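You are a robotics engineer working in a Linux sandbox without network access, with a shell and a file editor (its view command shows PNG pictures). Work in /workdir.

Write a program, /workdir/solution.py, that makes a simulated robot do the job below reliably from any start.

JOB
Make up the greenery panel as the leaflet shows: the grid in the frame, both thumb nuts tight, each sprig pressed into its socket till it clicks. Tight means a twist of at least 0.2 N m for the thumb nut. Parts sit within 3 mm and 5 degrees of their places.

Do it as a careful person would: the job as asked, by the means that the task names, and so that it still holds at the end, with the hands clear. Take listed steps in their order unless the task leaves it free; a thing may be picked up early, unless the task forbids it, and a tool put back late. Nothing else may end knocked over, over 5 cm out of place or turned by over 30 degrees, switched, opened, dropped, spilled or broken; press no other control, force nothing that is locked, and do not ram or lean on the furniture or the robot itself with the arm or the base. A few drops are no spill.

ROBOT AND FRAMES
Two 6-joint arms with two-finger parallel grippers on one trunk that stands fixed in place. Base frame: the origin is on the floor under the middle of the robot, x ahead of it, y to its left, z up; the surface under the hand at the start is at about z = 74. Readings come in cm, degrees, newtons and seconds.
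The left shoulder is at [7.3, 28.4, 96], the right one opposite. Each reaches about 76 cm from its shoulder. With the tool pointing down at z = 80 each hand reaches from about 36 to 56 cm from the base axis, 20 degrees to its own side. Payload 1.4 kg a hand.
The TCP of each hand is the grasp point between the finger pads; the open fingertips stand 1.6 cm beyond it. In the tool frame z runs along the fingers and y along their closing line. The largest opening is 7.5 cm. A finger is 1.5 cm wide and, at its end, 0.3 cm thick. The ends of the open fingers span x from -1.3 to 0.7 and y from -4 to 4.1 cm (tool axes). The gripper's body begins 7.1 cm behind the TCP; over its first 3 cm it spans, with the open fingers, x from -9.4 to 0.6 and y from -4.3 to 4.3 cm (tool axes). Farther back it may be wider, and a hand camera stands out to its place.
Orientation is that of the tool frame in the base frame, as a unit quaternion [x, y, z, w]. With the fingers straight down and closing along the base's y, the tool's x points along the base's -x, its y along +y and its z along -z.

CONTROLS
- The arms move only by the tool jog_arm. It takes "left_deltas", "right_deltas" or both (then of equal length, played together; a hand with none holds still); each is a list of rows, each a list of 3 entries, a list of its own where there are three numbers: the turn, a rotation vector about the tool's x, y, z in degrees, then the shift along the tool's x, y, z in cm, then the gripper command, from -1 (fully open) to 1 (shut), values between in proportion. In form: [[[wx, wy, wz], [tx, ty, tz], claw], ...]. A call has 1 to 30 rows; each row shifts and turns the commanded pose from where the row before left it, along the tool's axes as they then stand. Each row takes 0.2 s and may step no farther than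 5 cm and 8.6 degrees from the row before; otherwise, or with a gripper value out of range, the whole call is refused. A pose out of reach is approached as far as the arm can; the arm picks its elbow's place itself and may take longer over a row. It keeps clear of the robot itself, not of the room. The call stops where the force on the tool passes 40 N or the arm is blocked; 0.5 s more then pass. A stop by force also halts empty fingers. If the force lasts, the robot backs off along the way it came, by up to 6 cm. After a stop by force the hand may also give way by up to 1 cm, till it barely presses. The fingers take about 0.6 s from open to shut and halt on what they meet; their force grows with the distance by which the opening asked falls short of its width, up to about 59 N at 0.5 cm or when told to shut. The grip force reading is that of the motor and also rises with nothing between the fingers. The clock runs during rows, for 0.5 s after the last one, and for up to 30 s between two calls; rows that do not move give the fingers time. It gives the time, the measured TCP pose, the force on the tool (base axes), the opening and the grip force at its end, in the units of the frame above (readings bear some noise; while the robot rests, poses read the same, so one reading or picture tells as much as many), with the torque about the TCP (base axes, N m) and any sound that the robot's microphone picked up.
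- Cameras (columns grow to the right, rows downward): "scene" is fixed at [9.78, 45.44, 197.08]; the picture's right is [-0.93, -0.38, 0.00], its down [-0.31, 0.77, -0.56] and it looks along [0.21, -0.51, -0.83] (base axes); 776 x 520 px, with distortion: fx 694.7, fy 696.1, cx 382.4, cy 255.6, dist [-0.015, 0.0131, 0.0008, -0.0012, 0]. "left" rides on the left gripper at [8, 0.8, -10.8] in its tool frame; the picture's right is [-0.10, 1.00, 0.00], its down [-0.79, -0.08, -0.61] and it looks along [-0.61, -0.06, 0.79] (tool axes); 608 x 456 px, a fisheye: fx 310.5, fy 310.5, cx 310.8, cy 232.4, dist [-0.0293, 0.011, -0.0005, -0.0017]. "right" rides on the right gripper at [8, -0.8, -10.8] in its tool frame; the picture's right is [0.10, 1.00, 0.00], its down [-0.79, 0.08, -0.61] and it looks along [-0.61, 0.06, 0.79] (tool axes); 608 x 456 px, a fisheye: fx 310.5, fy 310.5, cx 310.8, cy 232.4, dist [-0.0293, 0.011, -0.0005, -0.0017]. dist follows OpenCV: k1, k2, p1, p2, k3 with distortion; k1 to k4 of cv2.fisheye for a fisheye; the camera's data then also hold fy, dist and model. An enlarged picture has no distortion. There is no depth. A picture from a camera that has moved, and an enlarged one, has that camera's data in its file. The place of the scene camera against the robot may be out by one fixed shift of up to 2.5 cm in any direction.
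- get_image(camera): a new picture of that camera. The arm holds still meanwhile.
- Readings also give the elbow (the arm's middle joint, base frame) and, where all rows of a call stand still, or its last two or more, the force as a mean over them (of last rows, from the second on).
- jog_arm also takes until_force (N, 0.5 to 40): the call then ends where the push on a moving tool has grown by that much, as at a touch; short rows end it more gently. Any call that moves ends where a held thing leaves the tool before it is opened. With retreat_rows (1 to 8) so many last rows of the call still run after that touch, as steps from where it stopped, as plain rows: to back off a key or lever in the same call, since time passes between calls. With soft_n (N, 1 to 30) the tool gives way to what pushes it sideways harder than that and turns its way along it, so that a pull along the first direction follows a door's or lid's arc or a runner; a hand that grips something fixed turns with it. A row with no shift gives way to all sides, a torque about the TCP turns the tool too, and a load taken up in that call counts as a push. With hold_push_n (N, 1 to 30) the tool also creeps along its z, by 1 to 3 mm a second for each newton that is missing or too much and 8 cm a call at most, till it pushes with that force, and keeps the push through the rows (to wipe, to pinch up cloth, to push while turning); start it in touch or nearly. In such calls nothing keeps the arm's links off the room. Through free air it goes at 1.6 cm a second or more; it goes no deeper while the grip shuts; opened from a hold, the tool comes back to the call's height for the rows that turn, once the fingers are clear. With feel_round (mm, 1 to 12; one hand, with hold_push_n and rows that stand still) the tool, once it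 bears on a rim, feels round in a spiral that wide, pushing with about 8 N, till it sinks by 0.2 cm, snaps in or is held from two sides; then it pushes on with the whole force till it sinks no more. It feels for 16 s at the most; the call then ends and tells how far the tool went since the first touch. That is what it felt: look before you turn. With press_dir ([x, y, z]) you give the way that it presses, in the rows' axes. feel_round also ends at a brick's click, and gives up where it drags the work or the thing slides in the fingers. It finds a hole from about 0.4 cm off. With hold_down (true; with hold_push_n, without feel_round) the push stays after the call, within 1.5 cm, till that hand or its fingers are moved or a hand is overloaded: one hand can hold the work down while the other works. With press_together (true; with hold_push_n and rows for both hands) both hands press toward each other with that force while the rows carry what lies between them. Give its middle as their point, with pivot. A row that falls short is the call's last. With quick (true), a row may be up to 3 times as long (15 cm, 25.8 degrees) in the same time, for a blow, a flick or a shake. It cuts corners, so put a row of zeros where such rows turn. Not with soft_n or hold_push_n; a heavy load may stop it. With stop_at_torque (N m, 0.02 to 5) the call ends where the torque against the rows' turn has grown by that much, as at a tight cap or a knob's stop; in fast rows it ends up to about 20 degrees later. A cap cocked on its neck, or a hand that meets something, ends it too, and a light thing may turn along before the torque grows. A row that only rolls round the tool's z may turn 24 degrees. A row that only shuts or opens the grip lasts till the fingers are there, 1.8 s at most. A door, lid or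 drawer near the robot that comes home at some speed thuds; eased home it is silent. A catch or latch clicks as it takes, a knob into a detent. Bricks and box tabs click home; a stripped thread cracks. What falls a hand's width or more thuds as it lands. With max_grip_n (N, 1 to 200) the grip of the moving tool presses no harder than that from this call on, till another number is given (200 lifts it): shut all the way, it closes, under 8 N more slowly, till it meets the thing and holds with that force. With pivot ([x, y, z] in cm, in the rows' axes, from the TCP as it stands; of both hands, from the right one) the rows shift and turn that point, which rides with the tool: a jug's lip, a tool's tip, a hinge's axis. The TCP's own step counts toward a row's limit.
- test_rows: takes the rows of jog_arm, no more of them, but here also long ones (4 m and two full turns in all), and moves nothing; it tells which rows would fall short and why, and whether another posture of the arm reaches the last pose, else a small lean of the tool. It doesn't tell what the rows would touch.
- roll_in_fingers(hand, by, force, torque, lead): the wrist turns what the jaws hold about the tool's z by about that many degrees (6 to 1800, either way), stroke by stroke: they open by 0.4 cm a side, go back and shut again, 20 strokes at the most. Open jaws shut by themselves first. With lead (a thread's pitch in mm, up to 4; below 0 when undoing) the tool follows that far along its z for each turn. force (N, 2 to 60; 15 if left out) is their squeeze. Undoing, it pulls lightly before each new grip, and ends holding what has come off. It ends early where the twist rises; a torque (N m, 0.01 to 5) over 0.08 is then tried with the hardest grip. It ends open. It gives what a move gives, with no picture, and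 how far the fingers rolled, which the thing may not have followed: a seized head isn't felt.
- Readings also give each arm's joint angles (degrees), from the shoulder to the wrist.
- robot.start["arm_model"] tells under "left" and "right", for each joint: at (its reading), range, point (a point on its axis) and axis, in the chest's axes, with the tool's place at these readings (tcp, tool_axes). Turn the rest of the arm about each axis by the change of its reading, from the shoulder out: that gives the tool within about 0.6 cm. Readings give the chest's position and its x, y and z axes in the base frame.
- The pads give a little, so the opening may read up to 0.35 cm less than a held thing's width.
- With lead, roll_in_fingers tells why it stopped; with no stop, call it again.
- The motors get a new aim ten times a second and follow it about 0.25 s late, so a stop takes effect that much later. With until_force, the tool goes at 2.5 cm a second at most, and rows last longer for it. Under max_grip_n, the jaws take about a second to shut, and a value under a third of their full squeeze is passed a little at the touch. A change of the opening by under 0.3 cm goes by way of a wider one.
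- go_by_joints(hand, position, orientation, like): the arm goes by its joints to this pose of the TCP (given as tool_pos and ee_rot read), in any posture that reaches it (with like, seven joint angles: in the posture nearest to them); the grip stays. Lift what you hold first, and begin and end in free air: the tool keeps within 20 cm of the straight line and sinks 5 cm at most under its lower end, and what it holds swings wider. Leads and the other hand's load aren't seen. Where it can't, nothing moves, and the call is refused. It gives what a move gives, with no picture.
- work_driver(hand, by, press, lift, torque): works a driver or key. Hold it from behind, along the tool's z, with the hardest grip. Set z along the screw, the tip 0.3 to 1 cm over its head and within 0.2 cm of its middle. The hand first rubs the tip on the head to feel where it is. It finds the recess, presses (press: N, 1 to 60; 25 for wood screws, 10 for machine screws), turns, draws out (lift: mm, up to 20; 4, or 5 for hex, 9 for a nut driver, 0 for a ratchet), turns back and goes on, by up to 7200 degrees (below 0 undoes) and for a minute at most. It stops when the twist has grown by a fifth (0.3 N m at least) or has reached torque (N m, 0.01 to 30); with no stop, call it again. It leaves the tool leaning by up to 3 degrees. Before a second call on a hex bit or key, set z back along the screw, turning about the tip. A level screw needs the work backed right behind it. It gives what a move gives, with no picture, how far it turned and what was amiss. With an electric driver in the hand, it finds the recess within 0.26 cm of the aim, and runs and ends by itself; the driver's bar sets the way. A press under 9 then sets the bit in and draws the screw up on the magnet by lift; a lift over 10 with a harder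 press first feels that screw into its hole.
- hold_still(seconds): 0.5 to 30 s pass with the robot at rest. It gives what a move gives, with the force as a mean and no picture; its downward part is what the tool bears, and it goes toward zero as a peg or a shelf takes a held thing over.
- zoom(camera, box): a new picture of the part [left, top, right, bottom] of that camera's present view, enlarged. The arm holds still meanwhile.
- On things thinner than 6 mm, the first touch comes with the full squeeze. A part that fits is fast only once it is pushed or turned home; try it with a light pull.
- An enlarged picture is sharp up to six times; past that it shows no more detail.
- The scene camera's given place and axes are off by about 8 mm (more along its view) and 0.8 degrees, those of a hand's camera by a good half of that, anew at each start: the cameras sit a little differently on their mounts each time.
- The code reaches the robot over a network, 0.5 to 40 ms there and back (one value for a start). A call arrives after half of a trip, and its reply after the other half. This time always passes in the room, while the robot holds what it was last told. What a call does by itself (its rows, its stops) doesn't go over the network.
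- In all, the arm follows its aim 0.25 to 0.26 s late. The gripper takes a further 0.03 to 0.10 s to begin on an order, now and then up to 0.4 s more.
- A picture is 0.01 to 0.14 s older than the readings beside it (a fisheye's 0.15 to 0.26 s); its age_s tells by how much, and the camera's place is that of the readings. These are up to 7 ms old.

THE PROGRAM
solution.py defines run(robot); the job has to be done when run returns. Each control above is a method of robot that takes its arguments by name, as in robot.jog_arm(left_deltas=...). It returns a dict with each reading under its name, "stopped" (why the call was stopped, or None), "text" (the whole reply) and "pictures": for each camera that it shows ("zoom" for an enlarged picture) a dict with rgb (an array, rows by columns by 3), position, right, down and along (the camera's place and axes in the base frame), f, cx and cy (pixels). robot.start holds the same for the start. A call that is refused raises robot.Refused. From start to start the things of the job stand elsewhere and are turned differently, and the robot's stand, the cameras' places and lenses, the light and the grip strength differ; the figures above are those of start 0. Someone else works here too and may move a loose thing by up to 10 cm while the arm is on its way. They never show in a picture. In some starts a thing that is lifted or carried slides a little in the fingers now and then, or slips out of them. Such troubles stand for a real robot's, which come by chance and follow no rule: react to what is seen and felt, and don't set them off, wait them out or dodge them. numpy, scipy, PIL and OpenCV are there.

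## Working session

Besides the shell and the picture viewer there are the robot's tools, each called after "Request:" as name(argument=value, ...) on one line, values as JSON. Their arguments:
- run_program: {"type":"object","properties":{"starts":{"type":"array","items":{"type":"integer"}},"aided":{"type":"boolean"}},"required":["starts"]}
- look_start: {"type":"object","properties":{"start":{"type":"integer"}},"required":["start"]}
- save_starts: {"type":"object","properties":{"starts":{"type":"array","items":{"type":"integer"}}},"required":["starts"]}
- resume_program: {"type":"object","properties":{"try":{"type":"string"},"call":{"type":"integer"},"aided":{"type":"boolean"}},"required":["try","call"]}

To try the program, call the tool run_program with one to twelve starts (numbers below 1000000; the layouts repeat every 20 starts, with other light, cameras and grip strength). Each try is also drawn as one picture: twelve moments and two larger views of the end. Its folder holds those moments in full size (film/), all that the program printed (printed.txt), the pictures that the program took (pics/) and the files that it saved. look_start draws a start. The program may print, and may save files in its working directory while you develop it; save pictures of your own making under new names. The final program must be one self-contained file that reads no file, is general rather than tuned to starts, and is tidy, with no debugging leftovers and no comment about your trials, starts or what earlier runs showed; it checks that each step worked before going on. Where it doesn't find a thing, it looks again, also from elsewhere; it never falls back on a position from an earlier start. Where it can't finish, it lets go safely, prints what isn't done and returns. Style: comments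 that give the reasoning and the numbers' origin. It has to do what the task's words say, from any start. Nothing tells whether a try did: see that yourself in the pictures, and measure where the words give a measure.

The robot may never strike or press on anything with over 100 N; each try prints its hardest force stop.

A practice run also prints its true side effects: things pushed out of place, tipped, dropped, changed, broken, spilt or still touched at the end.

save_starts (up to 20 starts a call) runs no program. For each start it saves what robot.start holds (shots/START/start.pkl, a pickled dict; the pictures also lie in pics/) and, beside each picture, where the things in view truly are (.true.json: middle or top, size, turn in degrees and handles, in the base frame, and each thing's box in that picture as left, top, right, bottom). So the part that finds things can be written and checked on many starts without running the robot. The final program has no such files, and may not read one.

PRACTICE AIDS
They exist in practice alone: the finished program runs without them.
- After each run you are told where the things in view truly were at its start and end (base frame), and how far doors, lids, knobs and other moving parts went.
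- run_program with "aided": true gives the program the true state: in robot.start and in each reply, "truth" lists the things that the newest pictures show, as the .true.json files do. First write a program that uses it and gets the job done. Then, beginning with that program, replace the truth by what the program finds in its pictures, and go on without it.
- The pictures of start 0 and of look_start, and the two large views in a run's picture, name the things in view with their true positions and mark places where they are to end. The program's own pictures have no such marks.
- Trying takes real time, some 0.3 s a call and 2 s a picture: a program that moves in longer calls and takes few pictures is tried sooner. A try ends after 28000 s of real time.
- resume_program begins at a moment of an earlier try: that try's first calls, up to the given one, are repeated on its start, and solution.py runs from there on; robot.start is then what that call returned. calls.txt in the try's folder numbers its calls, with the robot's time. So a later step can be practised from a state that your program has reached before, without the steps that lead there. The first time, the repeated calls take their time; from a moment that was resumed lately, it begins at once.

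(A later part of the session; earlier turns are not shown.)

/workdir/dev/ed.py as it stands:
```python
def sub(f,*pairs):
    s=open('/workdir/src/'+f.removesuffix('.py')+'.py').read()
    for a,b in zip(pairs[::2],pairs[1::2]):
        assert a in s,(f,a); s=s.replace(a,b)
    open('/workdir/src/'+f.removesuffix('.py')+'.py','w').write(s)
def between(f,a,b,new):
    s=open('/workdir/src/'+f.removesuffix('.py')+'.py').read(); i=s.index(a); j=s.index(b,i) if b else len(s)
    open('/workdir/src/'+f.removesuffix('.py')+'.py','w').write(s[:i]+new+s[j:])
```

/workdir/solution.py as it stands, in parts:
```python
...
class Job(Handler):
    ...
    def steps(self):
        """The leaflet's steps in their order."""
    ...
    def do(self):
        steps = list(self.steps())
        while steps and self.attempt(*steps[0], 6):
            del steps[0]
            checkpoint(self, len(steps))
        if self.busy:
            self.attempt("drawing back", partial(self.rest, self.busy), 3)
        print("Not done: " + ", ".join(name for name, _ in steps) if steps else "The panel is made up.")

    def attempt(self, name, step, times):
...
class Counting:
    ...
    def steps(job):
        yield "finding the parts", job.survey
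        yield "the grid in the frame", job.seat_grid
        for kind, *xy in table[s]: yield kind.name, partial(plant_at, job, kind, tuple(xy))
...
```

```bash
cd /workdir; cat src/85_handle.py
```

```text
# ---------------------------------------------------------------------------
# Handling nuts and sprigs
# ---------------------------------------------------------------------------

# How each is handled: where its head's middle lies in the tool frame, the jaws' opening before
# the grip, how far the hand hovers from it, the tilts at which it may be left on the table, and
# the hand's leans for fitting it. Only from 20 degrees on does the camera see a sprig's stem.
Manner = namedtuple("Manner", "hold opening hover rests leans best_lean")
NUT_MANNER = Manner(np.array([0.05, 0, 0.85]), 3.6, 2.5, (0, 20, NUT_REST, 90, 110), range(-36, 50, 12), 12)
SPRIG_MANNER = Manner(np.array([-0.3, 0, 0.3]), 5.6, 4.5, (SPRIG_REST, 66, 90, 100, 136), range(20, 70, 8), 28)
PINCH = np.array([0.0, 0.0, 1.0])  # the middle of the fingertips' flat ends, in the tool frame
SQUEEZE = 40                       # N; neither part is harmed, and a ball turns less in a firm grip
SKID = 0.2                         # a landing foot skids away from the camera by this times the lean's sine
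REGRIP = 7                         # the cost of laying a thing down and taking it again

# A way to take a thing; grip is the hand's pose in the thing's frame.
Plan = namedtuple("Plan", "cost arm thing grip")


def manner(kind):
    return NUT_MANNER if kind == NUT else SPRIG_MANNER


def grips(kind, leans, sides):
    """Hand poses round a thing in its own frame, a row of all headings for each lean and sideways tilt."""
    lean, side, heading = lattice(leans, [0] if kind == NUT else sides, HEADINGS).T.reshape(3, -1, len(HEADINGS))
    R = about(2, heading) @ about(0, side) @ hand_axes(0, lean)
    return pose(R, -R @ manner(kind).hold)


def lean_of(poses):
    return atan2d(-poses[..., 2, 0], -poses[..., 2, 2])


def awkwardness(kind, poses):
    """A cost for hand poses on an upright thing that stray from the best lean or tilt sideways."""
    return np.abs(lean_of(poses) - manner(kind).best_lean) / 16 + 5 * np.abs(poses[..., 2, 1])


def backed(T, distance):
    """Tool poses drawn back as steeply upward as the fingers can slide past what lies between them."""
    return shift(distance * unit(UP - T[..., 2:3, 1] * T[..., :3, 1])) @ T


def resting_height(kind, tilt):
    """How high the head's middle is when a thing at this tilt touches the table."""
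    if kind == NUT:
        head, foot_radius = 0.6 * abs(cosd(tilt)) + kind.radius * sind(tilt), NECK_RADIUS
    else:
        head, foot_radius = WHITE.radius, STEM_RADIUS
    return max(head, kind.height * cosd(tilt) + foot_radius * sind(tilt))


def least_tilt(kind, grips):
    """How nearly upright a thing in these grips can be laid down. At the table the hand can lean from -26 to 50."""
    rests, lean = np.array([*manner(kind).rests, 180]), lean_of(grips)
    return rests[np.searchsorted(rests, np.abs(lean - np.clip(lean, -26, 50)))] - rests[0]


class Handler(Cell):
    held = in_hand = None          # the nut or sprig in the busy hand, and its pose in the tool frame
    plain = False                  # whether the last look showed which way it points
    lost = None                    # one that has just left the fingers

    # -- Finding ------------------------------------------------------------

    def recognise(self, pics, thing, within, least=LIKELY):
        """Put a thing where the pictures show one of its kind that no other accounts for."""
        # The place of a fitted one is known well enough to tell it from one that lies against it.
        others = [(other.centre, 1.25 * other.kind.radius if other.fitted else 2.8)
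                  for other in self.things if other is not thing]
        low, high = np.clip(thing.centre[:2] + [[-within], [within]], WORK_LOW, WORK_HIGH)
        found = []
        for score, place in find_heads(pics, thing.kind, low, high + 0.1, self.planted, self.twins(thing)):
            score -= 0.15 * (self.room.top(place) > TABLE + 3)     # there stands other work, in like colours
            if score > least and all(norm(place - centre) > apart for centre, apart in others):
                found.append((score - 0.02 * min(norm(place - thing.centre), 8), place))
        if found:
            thing.centre = max(found, key=lambda candidate: candidate[0])[1]
        return bool(found)

    def search(self, thing):
        """Look for a thing all over the table. Where the two cameras disagree, one of them has to be sure."""
        pics = self.look_round()
        witnesses = [(pics, LIKELY)] + [([pic for pic in pics if pic.arm is arm], CERTAIN) for arm in self.arms]
        if not any(self.recognise(some, thing, np.inf, least) for some, least in witnesses):
            self.things.remove(thing)
            raise Trouble(f"a {thing.kind.name} is nowhere to be seen")

    def locate(self, arm, thing):
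        """Measure a loose thing's place and axis in close views; False if it was elsewhere."""
        expected = thing.centre
        views = ((pic, arm.zoom(expected, 6)) for pic in self.views(arm, expected, 19, 4, (0, 15, 30, 45)))
        pics, zooms = [], []
        for pic, zoom in views:
            pics, zooms = [*pics, pic], [*zooms, zoom]
            if len(pics) > 1 and self.recognise(pics, thing, 13):
                break
        else:
            self.search(thing)
            return False
        for other in self.things:      # someone may have moved a neighbour, by up to 10 cm
            if not other.fitted and 0 < norm(other.centre - thing.centre) < 16:
                if head_scores(pics, other.kind, other.centre[None])[0] < 0.2:
                    self.recognise(pics, other, 11, CERTAIN)
        if norm((thing.centre - expected)[:2]) > 2.2:
            log('MOVED', expected, thing.centre)
            if thing.kind != NUT and not self.in_frame(thing):
                self.halt(arm, thing)
            return False
        measure = partial(self.measure_nut if thing.kind == NUT else self.measure_sprig, thing)
        fit = measure(zooms, thing.centre)
        # A fallen or unclear one has to be seen from more sides.
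        if fit.T[2, 2] < cosd(10) or fit.support < (0.8 if thing.kind == NUT else 0.6):
            fit = measure(zooms + [zoom for _, zoom in views], fit.T[:3, 3])
        thing.centre, thing.axis = fit.T[:3, 3], UP if fit.T[2, 2] > cosd(10) else fit.T[:3, 2]
        if thing.kind != NUT and thing.centre[2] < TABLE + 2.7 and abs(thing.axis[2] - cosd(SPRIG_REST)) < 0.15:
            thing.axis = sind(SPRIG_REST) * unit(thing.axis * [1, 1, 0]) + cosd(SPRIG_REST) * UP
        log('located', thing.kind.name, thing.centre, thing.axis, fit.support)
        return fit.support > 0.35

    def halt(self, arm, thing):
        """Watch a sprig that has moved. If it is rolling, stop it between the fingers: by itself it hardly slows."""
        G = grips(thing.kind, (10, 28, 46), [0]).reshape(-1, 4, 4)
        speed = ZERO
        for _ in range(6):
            poses = shift(thing.centre + 4 * speed) @ G       # about 4 s pass till the fingers can close there
            cost = self.cost(arm, raised(poses, 6), FULL_GAP, thing) + norm(norm((G - arm.T)[:, :3, :3]))
            cost += np.minimum(self.cost(arm, poses, FULL_GAP, thing), 4)
            if cost.min() > 10:
                return
            self.travel(arm, raised(poses[cost.argmin()], 6))
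            sightings = [self.spot(arm, thing), self.spot(arm, thing)]
            if None in sightings:
                return
            (before, then), (place, now) = sightings
            speed = (place - before) / (now - then)
            log('speed', speed, place)
            if norm(speed) < 0.12:
                return
            T = shift(place + 2 * speed) @ G[cost.argmin()]
            if norm((T - arm.T)[:2, 3]) < 4 and self.cost(arm, T[None], FULL_GAP, thing)[0] < 6:
                arm.follow([raised(T, 4), T])
                arm.shut(SQUEEZE)
                log('HALTED', arm.gap)
                thing.centre, speed = apply(arm.T, SPRIG_MANNER.hold), ZERO
                self.set_free(arm, thing.kind)

    def spot(self, arm, thing):
        """Where a sprig is if it lies on the table, and the time; None if the camera does not show it."""
        arm.pause(3)
        pic = arm.look()
        if not self.recognise([pic], thing, 9):
            return None
        guess = shift(pic.on_plane(pic.project(thing.centre), TABLE + WHITE.radius))
        return fit_near([pic], Head(thing.kind), guess, (0, 0), 1, 0, (0.9, 0.6, 0.5)).T[:3, 3], arm.reply["time_s"]

    def measure_nut(self, thing, zooms, centre):
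        """The best fit of a nut in any of the ways in which it can rest."""
        fits, zooms = [], [zoom.without(self.twins(thing)) for zoom in zooms]
        for tilt, heading in [(0, 0), (180, 0), *lattice([NUT_REST, 90], HEADINGS[::3])]:
            fit = fit_near(zooms, Nut, pose(about(2, heading) @ about(1, tilt), centre), (0, 0), 1, 1, (1.0, 0.6))
            fit = fit_near(zooms, Nut, fit.T, (10, 0), 1, 1, (0.5, 0.4, 0.3))
            # The views disagree by up to 0.15 cm, so each of them judges it by itself.
            verdicts = [fit_near([zoom], Nut, fit.T, (2, 0), 0.15, 0.15, (0.4, 0.2, 0.2)).support for zoom in zooms]
            fit.support = np.mean(verdicts)
            fits.append(fit)
        return max(fits, key=lambda fit: fit.support + 0.02 * fit.T[2, 2])

    def measure_sprig(self, thing, zooms, centre):
        kind, alone = thing.kind, [zoom.without(self.twins(thing)) for zoom in zooms]
        head = fit_near(alone, Head(kind), shift(centre), (0, 0), 1, 1, (1.2, 0.8, 0.6))
        centre = head.T[:3, 3]
        scores = stem_scores([zoom.without(self.planted) for zoom in zooms], kind, centre) + 0.05 * DIRECTIONS[:, 2]
        log('stem', scores[0], scores.max(), DIRECTIONS[scores.argmax()])
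        scores[0] = max(scores[0], 0) + 0.35      # most stand upright, and the holder hides the stem
        scores[centre[2] - kind.height * DIRECTIONS[:, 2] < TABLE - 0.8] = -np.inf
        axis = DIRECTIONS[scores.argmax()]
        if axis[2] > cosd(10):
            return head
        head = fit_near(alone, Head(kind), pose(swing(UP, axis), centre), (0, 0), 1, 1, (0.8, 0.6))
        stem = fit_stem(zooms, kind, head.T[:3, 3], scores)
        log('stem fit', stem.count, stem.support, stem.T[:3, 2], stem.x[3:])
        return stem if stem.support > 0.4 and stem.count > 30 else head

    # -- Choosing a grip ----------------------------------------------------

    def grip_cost(self, arm, poses, thing):
        """The cost of hand poses on a thing, with the way to and from them."""
        how = manner(thing.kind)
        return np.maximum(*(self.cost(arm, backed(poses, d), how.opening, thing) for d in (0, how.hover / 2)))

    def fitting_cost(self, arm, poses, thing, foot):
        """The cost of hand poses that hold a thing with its foot on a stud or socket."""
        sunk, leans = raised(poses, 0 if thing.kind == NUT else -STEM_LENGTH), manner(thing.kind).leans
        beyond = np.abs(lean_of(poses) - np.clip(lean_of(poses), leans[0] - 4, leans[-1] + 4))
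        return (self.grip_cost(arm, sunk, thing) + 6 * self.hidden(arm, poses, foot)
                + awkwardness(thing.kind, poses) + beyond)

    def plan(self, thing, foot):
        """The best way to take a thing whose foot is to go to a point.

        Where no grip suits both ends, one is chosen from which it can be laid down more handily.
        """
        how, goal, plans = manner(thing.kind), shift(foot + thing.kind.height * UP), []
        G = grips(thing.kind, how.leans, np.arange(-45, 50, 15))
        for arm in self.arms:
            cost = self.grip_cost(arm, thing.T @ G, thing) + self.hidden(arm, thing.T @ G, thing.centre)
            able = np.isfinite(cost.min(1))
            if able.any():
                cost[able] += self.fitting_cost(arm, goal @ G[able], thing, foot).min(1)[:, None]
                plans.append(Plan(cost.min(), arm, thing, G.reshape(-1, 4, 4)[cost.argmin()]))
        # Only the very fingertips get at a sprig that has fallen between planted ones.
        for side, hold, price in ((30, how.hold, REGRIP), (45, PINCH, REGRIP + 4)):
            G = grips(thing.kind, np.arange(-150, 210, 12), np.arange(-side, side + 1, 15)) @ shift(how.hold - hold)
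            for arm in self.arms if all(plan.cost > price for plan in plans) else ():
                cost = (self.grip_cost(arm, thing.T @ G, thing) + awkwardness(thing.kind, G) / 4
                        + least_tilt(thing.kind, G) / 25 + price)
                plans.append(Plan(cost.min(), arm, thing, G.reshape(-1, 4, 4)[cost.argmin()]))
        return min(plans, key=lambda plan: (plan.cost + (plan.arm is not self.busy),
                                            norm(thing.centre - shoulder(plan.arm.hand))))

    # -- Taking, carrying and laying down -----------------------------------

    def fetch(self, kind, foot):
        """End with a thing of this kind in a hand that can bring its foot to the point."""
        loose = [thing for thing in self.things if thing.kind == kind and not thing.fitted]
        if self.lost in loose:     # it may be rolling away
            loose, self.lost = [self.lost], None
        if not loose:
            loose = [Thing(kind, foot)]
            self.things += loose
            self.search(*loose)
        plan = min((self.plan(thing, foot) for thing in loose), key=lambda plan: plan.cost)
        for attempt in range(6):
            self.pick_up(plan, foot)
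            if self.is_mated(foot) or (self.plain or attempt > 3) and self.fitting_pose(foot)[0] < 12:
                return
            self.lay_down()
            plan = self.plan(plan.thing, foot)
        raise Trouble(f"no good grip on a {kind.name} was found")

    def pick_up(self, plan, foot):
        thing = plan.thing
        for _ in range(8):
            arm = plan.arm
            self.study(arm)
            found = self.locate(arm, thing)
            plan = self.plan(thing, foot)
            log('plan', plan.cost, plan.arm.hand, -plan.grip[2, :3])
            if found and np.isinf(plan.cost):
                raise Trouble(f"a {thing.kind.name} is out of reach")
            neighbour = found and self.in_the_way(plan)
            if neighbour:
                log('ASIDE', neighbour.kind.name, neighbour.centre)
                self.pick_up(self.plan(neighbour, foot), foot)
                self.lay_down()
            elif found and plan.arm is arm and self.take(plan):
                if not self.is_mated(foot):     # one that has fallen into its place would lift the panel
                    arm.move_by(3 * self.way_out(thing), 0.7)
                    self.inspect()
                return
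        raise Trouble(f"a {thing.kind.name} could not be gripped")

    def way_out(self, thing):
        """The direction in which to lift a thing: straight up, unless it lies under the heads of fitted sprigs."""
        ways = DIRECTIONS[DIRECTIONS[:, 2] > 0.45]
        paths, cost = thing.centre + np.linspace(0.5, 3, 6)[:, None, None] * ways, -0.5 * ways[:, 2]
        for other in self.things:
            overlap = other.kind.radius + thing.kind.radius - norm(paths - other.centre)
            cost += other.fitted * np.maximum(overlap, 0).mean(0)
        return ways[cost.argmin()]

    def in_the_way(self, plan):
        """A standing sprig that the hand or a lower thing would brush: toppled, it may roll off the table."""
        thing = plan.thing
        hand = apply(thing.T @ plan.grip, hand_points(plan.arm.hand, manner(thing.kind).opening)[0])
        for other in self.things:
            if not other.fitted and other.kind != NUT and other.centre[2] > max(thing.centre[2] + 0.8, TABLE + 3):
                gaps = [norm(centre - other.centre) - radius - 0.4 for centre, radius in thing.balls()]
                if min(*gaps, norm(hand - other.centre).min()) < other.kind.radius + 0.3:
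                    return other
        return None

    def take(self, plan):
        """Grip a thing; False if it is no longer where it was seen."""
        arm, thing, how = plan.arm, plan.thing, manner(plan.thing.kind)
        shape, reaches = (Nut, (0.6, 0.3, 0.2)) if thing.kind == NUT else (Head(thing.kind), (0.9, 0.6, 0.5))
        arm.set_gap(how.opening)
        self.travel(arm, backed(thing.T @ plan.grip, how.hover))
        for hovering in (True, False):     # a look from just above it, and one when it is between the fingers
            zoom = arm.zoom(thing.centre, 4.5).without(self.twins(thing))
            fit = fit_near([zoom], shape, thing.T, (0, 0), 0.25, 0.15, reaches)
            log('take', fit.support, fit.x[3:])
            if fit.support > 0.35:
                thing.centre = fit.T[:3, 3]
            elif hovering:         # if only its background hides it, it will show from another side
                self.blocked.append(thing.T @ plan.grip)
                return False
            T = thing.T @ plan.grip
            T = raised(T, max(0, TABLE + 0.2 - apply(T, hand_points(arm.hand, how.opening)[0])[:, 2].min()))
            if not (arm.settle(T) if self.clearance(arm, T, how.opening, thing) > 0.5 else arm.feel_to(T)):
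                self.blocked.append(T)
                arm.move(backed(T, how.hover))
                return False
        arm.clicked = False
        arm.shut(SQUEEZE)
        log('gap', arm.gap, apply(inv(arm.T), thing.centre))
        if arm.gap < 1.3 * thing.kind.radius:
            self.release(arm, how)
            return False
        self.things.remove(thing)
        self.held, self.in_hand = thing, inv(arm.T) @ thing.T
        self.in_hand[1, 3] = 0     # the jaws centre it
        return True

    def release(self, arm, how):
        """Open the jaws and draw the hand back; what it held is noted where it is left."""
        if self.held:
            T = arm.T @ self.in_hand
            self.held.centre, self.held.axis = T[:3, 3], T[:3, 2]
            self.things.append(self.held)
            self.held = None
        arm.set_gap(how.opening)
        arm.move(backed(arm.T, how.hover))

    def check_grip(self):
        if self.busy.gap < 1.3 * self.held.kind.radius:
            raise Trouble(f"a {self.held.kind.name} slipped out of the fingers")

    def inspect(self):
        """Measure how the held thing lies in the hand, as it may have slid; gives the picture."""
        self.check_grip()
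        arm, kind, T = self.busy, self.held.kind, self.busy.T
        pic = arm.zoom(apply(T @ self.in_hand, -1.4 * UP), kind.radius + 2.3)

        def fit_in_hand(shape, spread, reaches, turn=0):
            H = pose(about(1, turn) @ self.in_hand[:3, :3], self.in_hand[:3, 3])
            fit = Fit([pic], shape, lambda x: T @ pose(rot(x[:3]) @ H[:3, :3], H[:3, 3] + x[3:]), spread, reaches)
            log(' inhand', fit.count, fit.support, fit.x)
            return fit

        if kind == NUT:
            fit = fit_in_hand(Nut, [1, 6, 0, 0.2, 0.1, 0.2], (0.6, 0.3, 0.2, 0.12))
            others = (fit_in_hand(Nut, [1, 12, 0, 0.4, 0.1, 0.4], (1.2, 0.6, 0.3, 0.2, 0.12), turn)
                      for turn in range(-180, 180, 15))
        else:
            head = fit_in_hand(Head(kind), [0, 0, 0, 0.3, 0.01, 0.3], (0.9, 0.6, 0.5))
            if head.support > 0.3:
                self.in_hand = inv(T) @ head.T
            # The leaves leave the head's middle in doubt by 0.1 cm, which must not be taken for a tilt.
            fit = fit_in_hand(Stem(kind), [4, 2, 4, 0.12, 0.06, 0.12], (0.5, 0.4, 0.25, 0.15, 0.1))
            centre = apply(T, self.in_hand[:3, 3])
            others = (fit_stem([pic], kind, centre, stem_scores([pic], kind, centre) + 0.1 * DIRECTIONS @ axis)
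                      for axis in [fit.T[:3, 2]])
        if fit.support < (0.75 if kind == NUT else 0.55):      # it is not as it seemed: look for it all round
            other = max(others, key=lambda other: other.support)
            log(' OTHER', other.count, other.support, angle_between(other.T[:3, 2], fit.T[:3, 2]))
            if other.support > fit.support + 0.1 and other.count > fit.count:
                fit = other
        self.plain = fit.support > 0.4 and fit.count >= 12
        if self.plain:
            self.in_hand = inv(T) @ fit.T
        return pic

    def upright(self, R, foot):
        """The hand pose nearest to the axes R that stands the held thing upright on a point."""
        R = swing(R @ self.in_hand[:3, 2], UP) @ R
        return pose(R, foot - R @ apply(self.in_hand, -self.held.kind.height * UP))

    def fitting_pose(self, foot):
        """The cheapest hand pose that stands the held thing on a stud or socket, after its cost."""
        poses = pose(about(2, HEADINGS), foot) @ self.upright(self.busy.T[:3, :3], ZERO)
        cost = self.fitting_cost(self.busy, poses, self.held, foot) - self.busy.margin(poses) / 50
        return cost.min(), poses[cost.argmin()]

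    def carry(self, goal):
        kind = self.held.kind
        self.travel(self.busy, goal, apply(self.in_hand, [-kind.height * UP, *kind.radius * DIRECTIONS[::100]]))
        self.check_grip()

    def held_foot(self):
        return apply(self.busy.T @ self.in_hand, -self.held.kind.height * UP)

    def is_mated(self, target):
        """Whether the held thing stands on a stud or in a socket; beside one, its foot is 0.9 cm or more off."""
        offset = self.held_foot() - target
        return norm(offset[:2]) < 0.55 and offset[2] < 0 and (self.busy.T @ self.in_hand)[2, 2] > cosd(15)

    def mate(self, target, find, depth, skid):
        """Bring the held thing's foot onto a stud or into a socket, till it has sunk by depth.

        That needs it within 0.2 cm, so find(picture, target) measures the target in the same
        picture as the thing. Gives the target as last measured.
        """
        arm = self.busy
        if self.is_mated(target):
            return target
        self.carry(raised(self.fitting_pose(target)[1], 1))
        for width in (2, 3, 4, 3, 4):
            target = find(self.inspect(), target)
            T = self.upright(arm.T[:3, :3], target)
            if self.fitting_cost(arm, T[None], self.held, target)[0] > 20:
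                raise Trouble(f"the {self.held.kind.name} has turned in the fingers")
            sight = unit(target - (T @ arm.errors.mount())[:3, 3])
            T = shift(-skid * sind(lean_of(T)) * unit(sight * [1, 1, 0])) @ T
            arm.settle(raised(T, 0.55))
            arm.ease_down(raised(T, -0.9), 7)
            log(' sunk', (arm.T - T)[:3, 3], arm.value('wrist_force'))
            height = arm.T[2, 3] - T[2, 3]
            if height > -depth:
                arm.relax()
                arm.feel_round(width)
                log(' felt', (arm.T - T)[:3, 3], arm.value('wrist_force'))
            self.check_grip()
            if T[2, 3] - arm.T[2, 3] > depth or arm.clicked:
                return target
            # If it met the rim early, its foot is farther from the camera than it seemed. 0.1 cm is the hand's give.
            self.in_hand[:3, 3] += np.clip((height + 0.1) / -sight[2], -0.4, 0.4) * sight @ T[:3, :3]
            log(' RIM', height)
            arm.move_by(1.6 * UP)
            arm.pause()
        raise Trouble(f"the {self.held.kind.name} does not go into place")

    def free_spots(self, arm):
        """Places on the table with room all round that are handy for the arm, 4 cm or more apart."""
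        spots, space = self.room.cells[::4, ::4].reshape(-1, 3), self.room.elbow_room[::4, ::4].ravel()
        for other in self.things:
            space = np.minimum(space, norm(spots[:, :2] - other.centre[:2]) - other.kind.radius)
        merit = (np.minimum(space, 8) - np.maximum(np.abs(norm((spots - shoulder(arm.hand))[:, :2]) - 38) - 8, 0) / 3
                 - norm(spots - self.grid.T[:3, 3]) / 30)
        for _ in range(5):
            best = merit.argmax()
            yield spots[best], space[best]
            merit[norm(spots - spots[best]) < 3.9] = -np.inf

    def lay_down(self):
        """Lay the held thing on a free part of the table, so that it is easy to take again.

        A sprig that rests on its stem can only roll round the tip, within 6.5 cm of that.
        """
        arm, thing, how = self.busy, self.held, manner(self.held.kind)
        on_panel = raised(self.grid.T, STUD_TOP + thing.kind.height) @ grips(thing.kind, [28], [0])
        handicaps = {taker: min(self.cost(taker, on_panel, how.opening).min(), 3) for taker in self.arms}
        turns, options = about(2, HEADINGS[::2]), []
        for (spot, space), tilt in itertools.product(self.free_spots(arm), how.rests):
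            overhang = thing.kind.height * sind(tilt) if tilt < 90 else 0
            lying = pose(turns, spot) @ pose(about(1, tilt), [overhang, 0, resting_height(thing.kind, tilt)])
            poses = lying[:, None] @ pose(turns, ZERO) @ inv(self.in_hand)
            next_grips = lying @ grips(thing.kind, [tilt - 26], [0])[0, len(HEADINGS) // 2]
            again = np.min([self.grip_cost(taker, next_grips, thing) + more for taker, more in handicaps.items()], 0)
            cost = (self.grip_cost(arm, poses, thing) + tilt / 6 + 3 * np.abs(poses[..., 2, 1])
                    + np.minimum(again, 8)[:, None] + 2 * max(7 - space, 0))
            options.append((cost.min(), poses.reshape(-1, 4, 4)[cost.argmin()]))
        cost, T = min(options, key=lambda option: option[0])
        log('lay', cost, (T @ self.in_hand)[:3, 3], (T @ self.in_hand)[:3, 2])
        if np.isinf(cost):
            raise Trouble(f"there is no place to lay the {thing.kind.name} down")
        self.carry(raised(T, 2.3))     # clear of the table even if its stem points down unseen
        arm.feel_to(raised(T, 0.8))
        arm.ease_down(raised(T, -0.7), 4)
        arm.relax()
        self.set_free(arm, thing.kind)

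    def set_free(self, arm, kind):
        """Let go of a thing on the table; the barely opened fingers first stop any rolling."""
        for play in (0.6, 2.6):
            arm.set_gap(2 * kind.radius + play)
        self.release(arm, manner(kind)._replace(opening=arm.gap))
```

```bash
cd /workdir/dev && cp -r ../src src_050 && cat > e39.py <<'EOF'
from ed import *
sub('85_handle','range(-36, 50, 12), 12)','range(0, 50, 12), 12)')
sub('90_job','self.attempt(*steps[0], 6)','self.attempt(*steps[0], 10)')
EOF
python3 e39.py && python3 final.py && cp ../solution.py final_051.py; grep -n "NUT_MANNER = " ../solution.py; sed -n 1,60p ../solution.py
```

```text
unused arg find_stud _
2351 lines
1511:NUT_MANNER = Manner(np.array([0.05, 0, 0.85]), 3.6, 2.5, (0, 20, NUT_REST, 90, 110), range(0, 50, 12), 12)
"""Makes up the greenery panel: the grid in the frame, two thumb nuts, eleven sprigs.

1. Both hand cameras look over the table. The grid and the frame, whose sizes are known, serve
   to calibrate cameras and arms; colour and size tell the nuts and sprigs; all else goes into
   a height map that the hands keep clear of.
2. The grid is laid over the studs, and seen to lie on the back board.
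3. Each nut is set on its stud, run down, and twisted till the torque shows that it is tight.
4. The sprigs go into the sockets that the leaflet gives them, colour by colour in its order.
   Each is pressed till its click is heard; a last look shows that all are still there.

Every part is measured again from close by just before it is gripped, and once more in the hand,
so it may have been moved or have slid. One that lies badly is laid down and gripped afresh; one
that has slipped out is looked for. Where a step cannot be done, the hand is emptied and drawn
back, and the steps that are left are printed.
"""

import itertools
import re
from collections import namedtuple
from contextlib import suppress
from copy import copy
from functools import cached_property, partial

import cv2
import numpy as np
from scipy import ndimage
from scipy.optimize import least_squares
from scipy.spatial import KDTree
from scipy.spatial.transform import Rotation


class Trouble(Exception):
    """A step did not work out; the hand is empty or can safely let go."""


# ---------------------------------------------------------------------------
# Geometry (cm and degrees throughout; a pose is a 4 x 4 matrix)
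# ---------------------------------------------------------------------------

ZERO, UP = np.zeros(3), np.array([0.0, 0.0, 1.0])


def norm(v):
    return np.linalg.norm(v, axis=-1)


def unit(v):
    v = np.asarray(v, float)
    return v / (norm(v)[..., None] + 1e-12)


def sind(angle):
    return np.sin(np.radians(angle))


def cosd(angle):
    return np.cos(np.radians(angle))


def atan2d(y, x):
```

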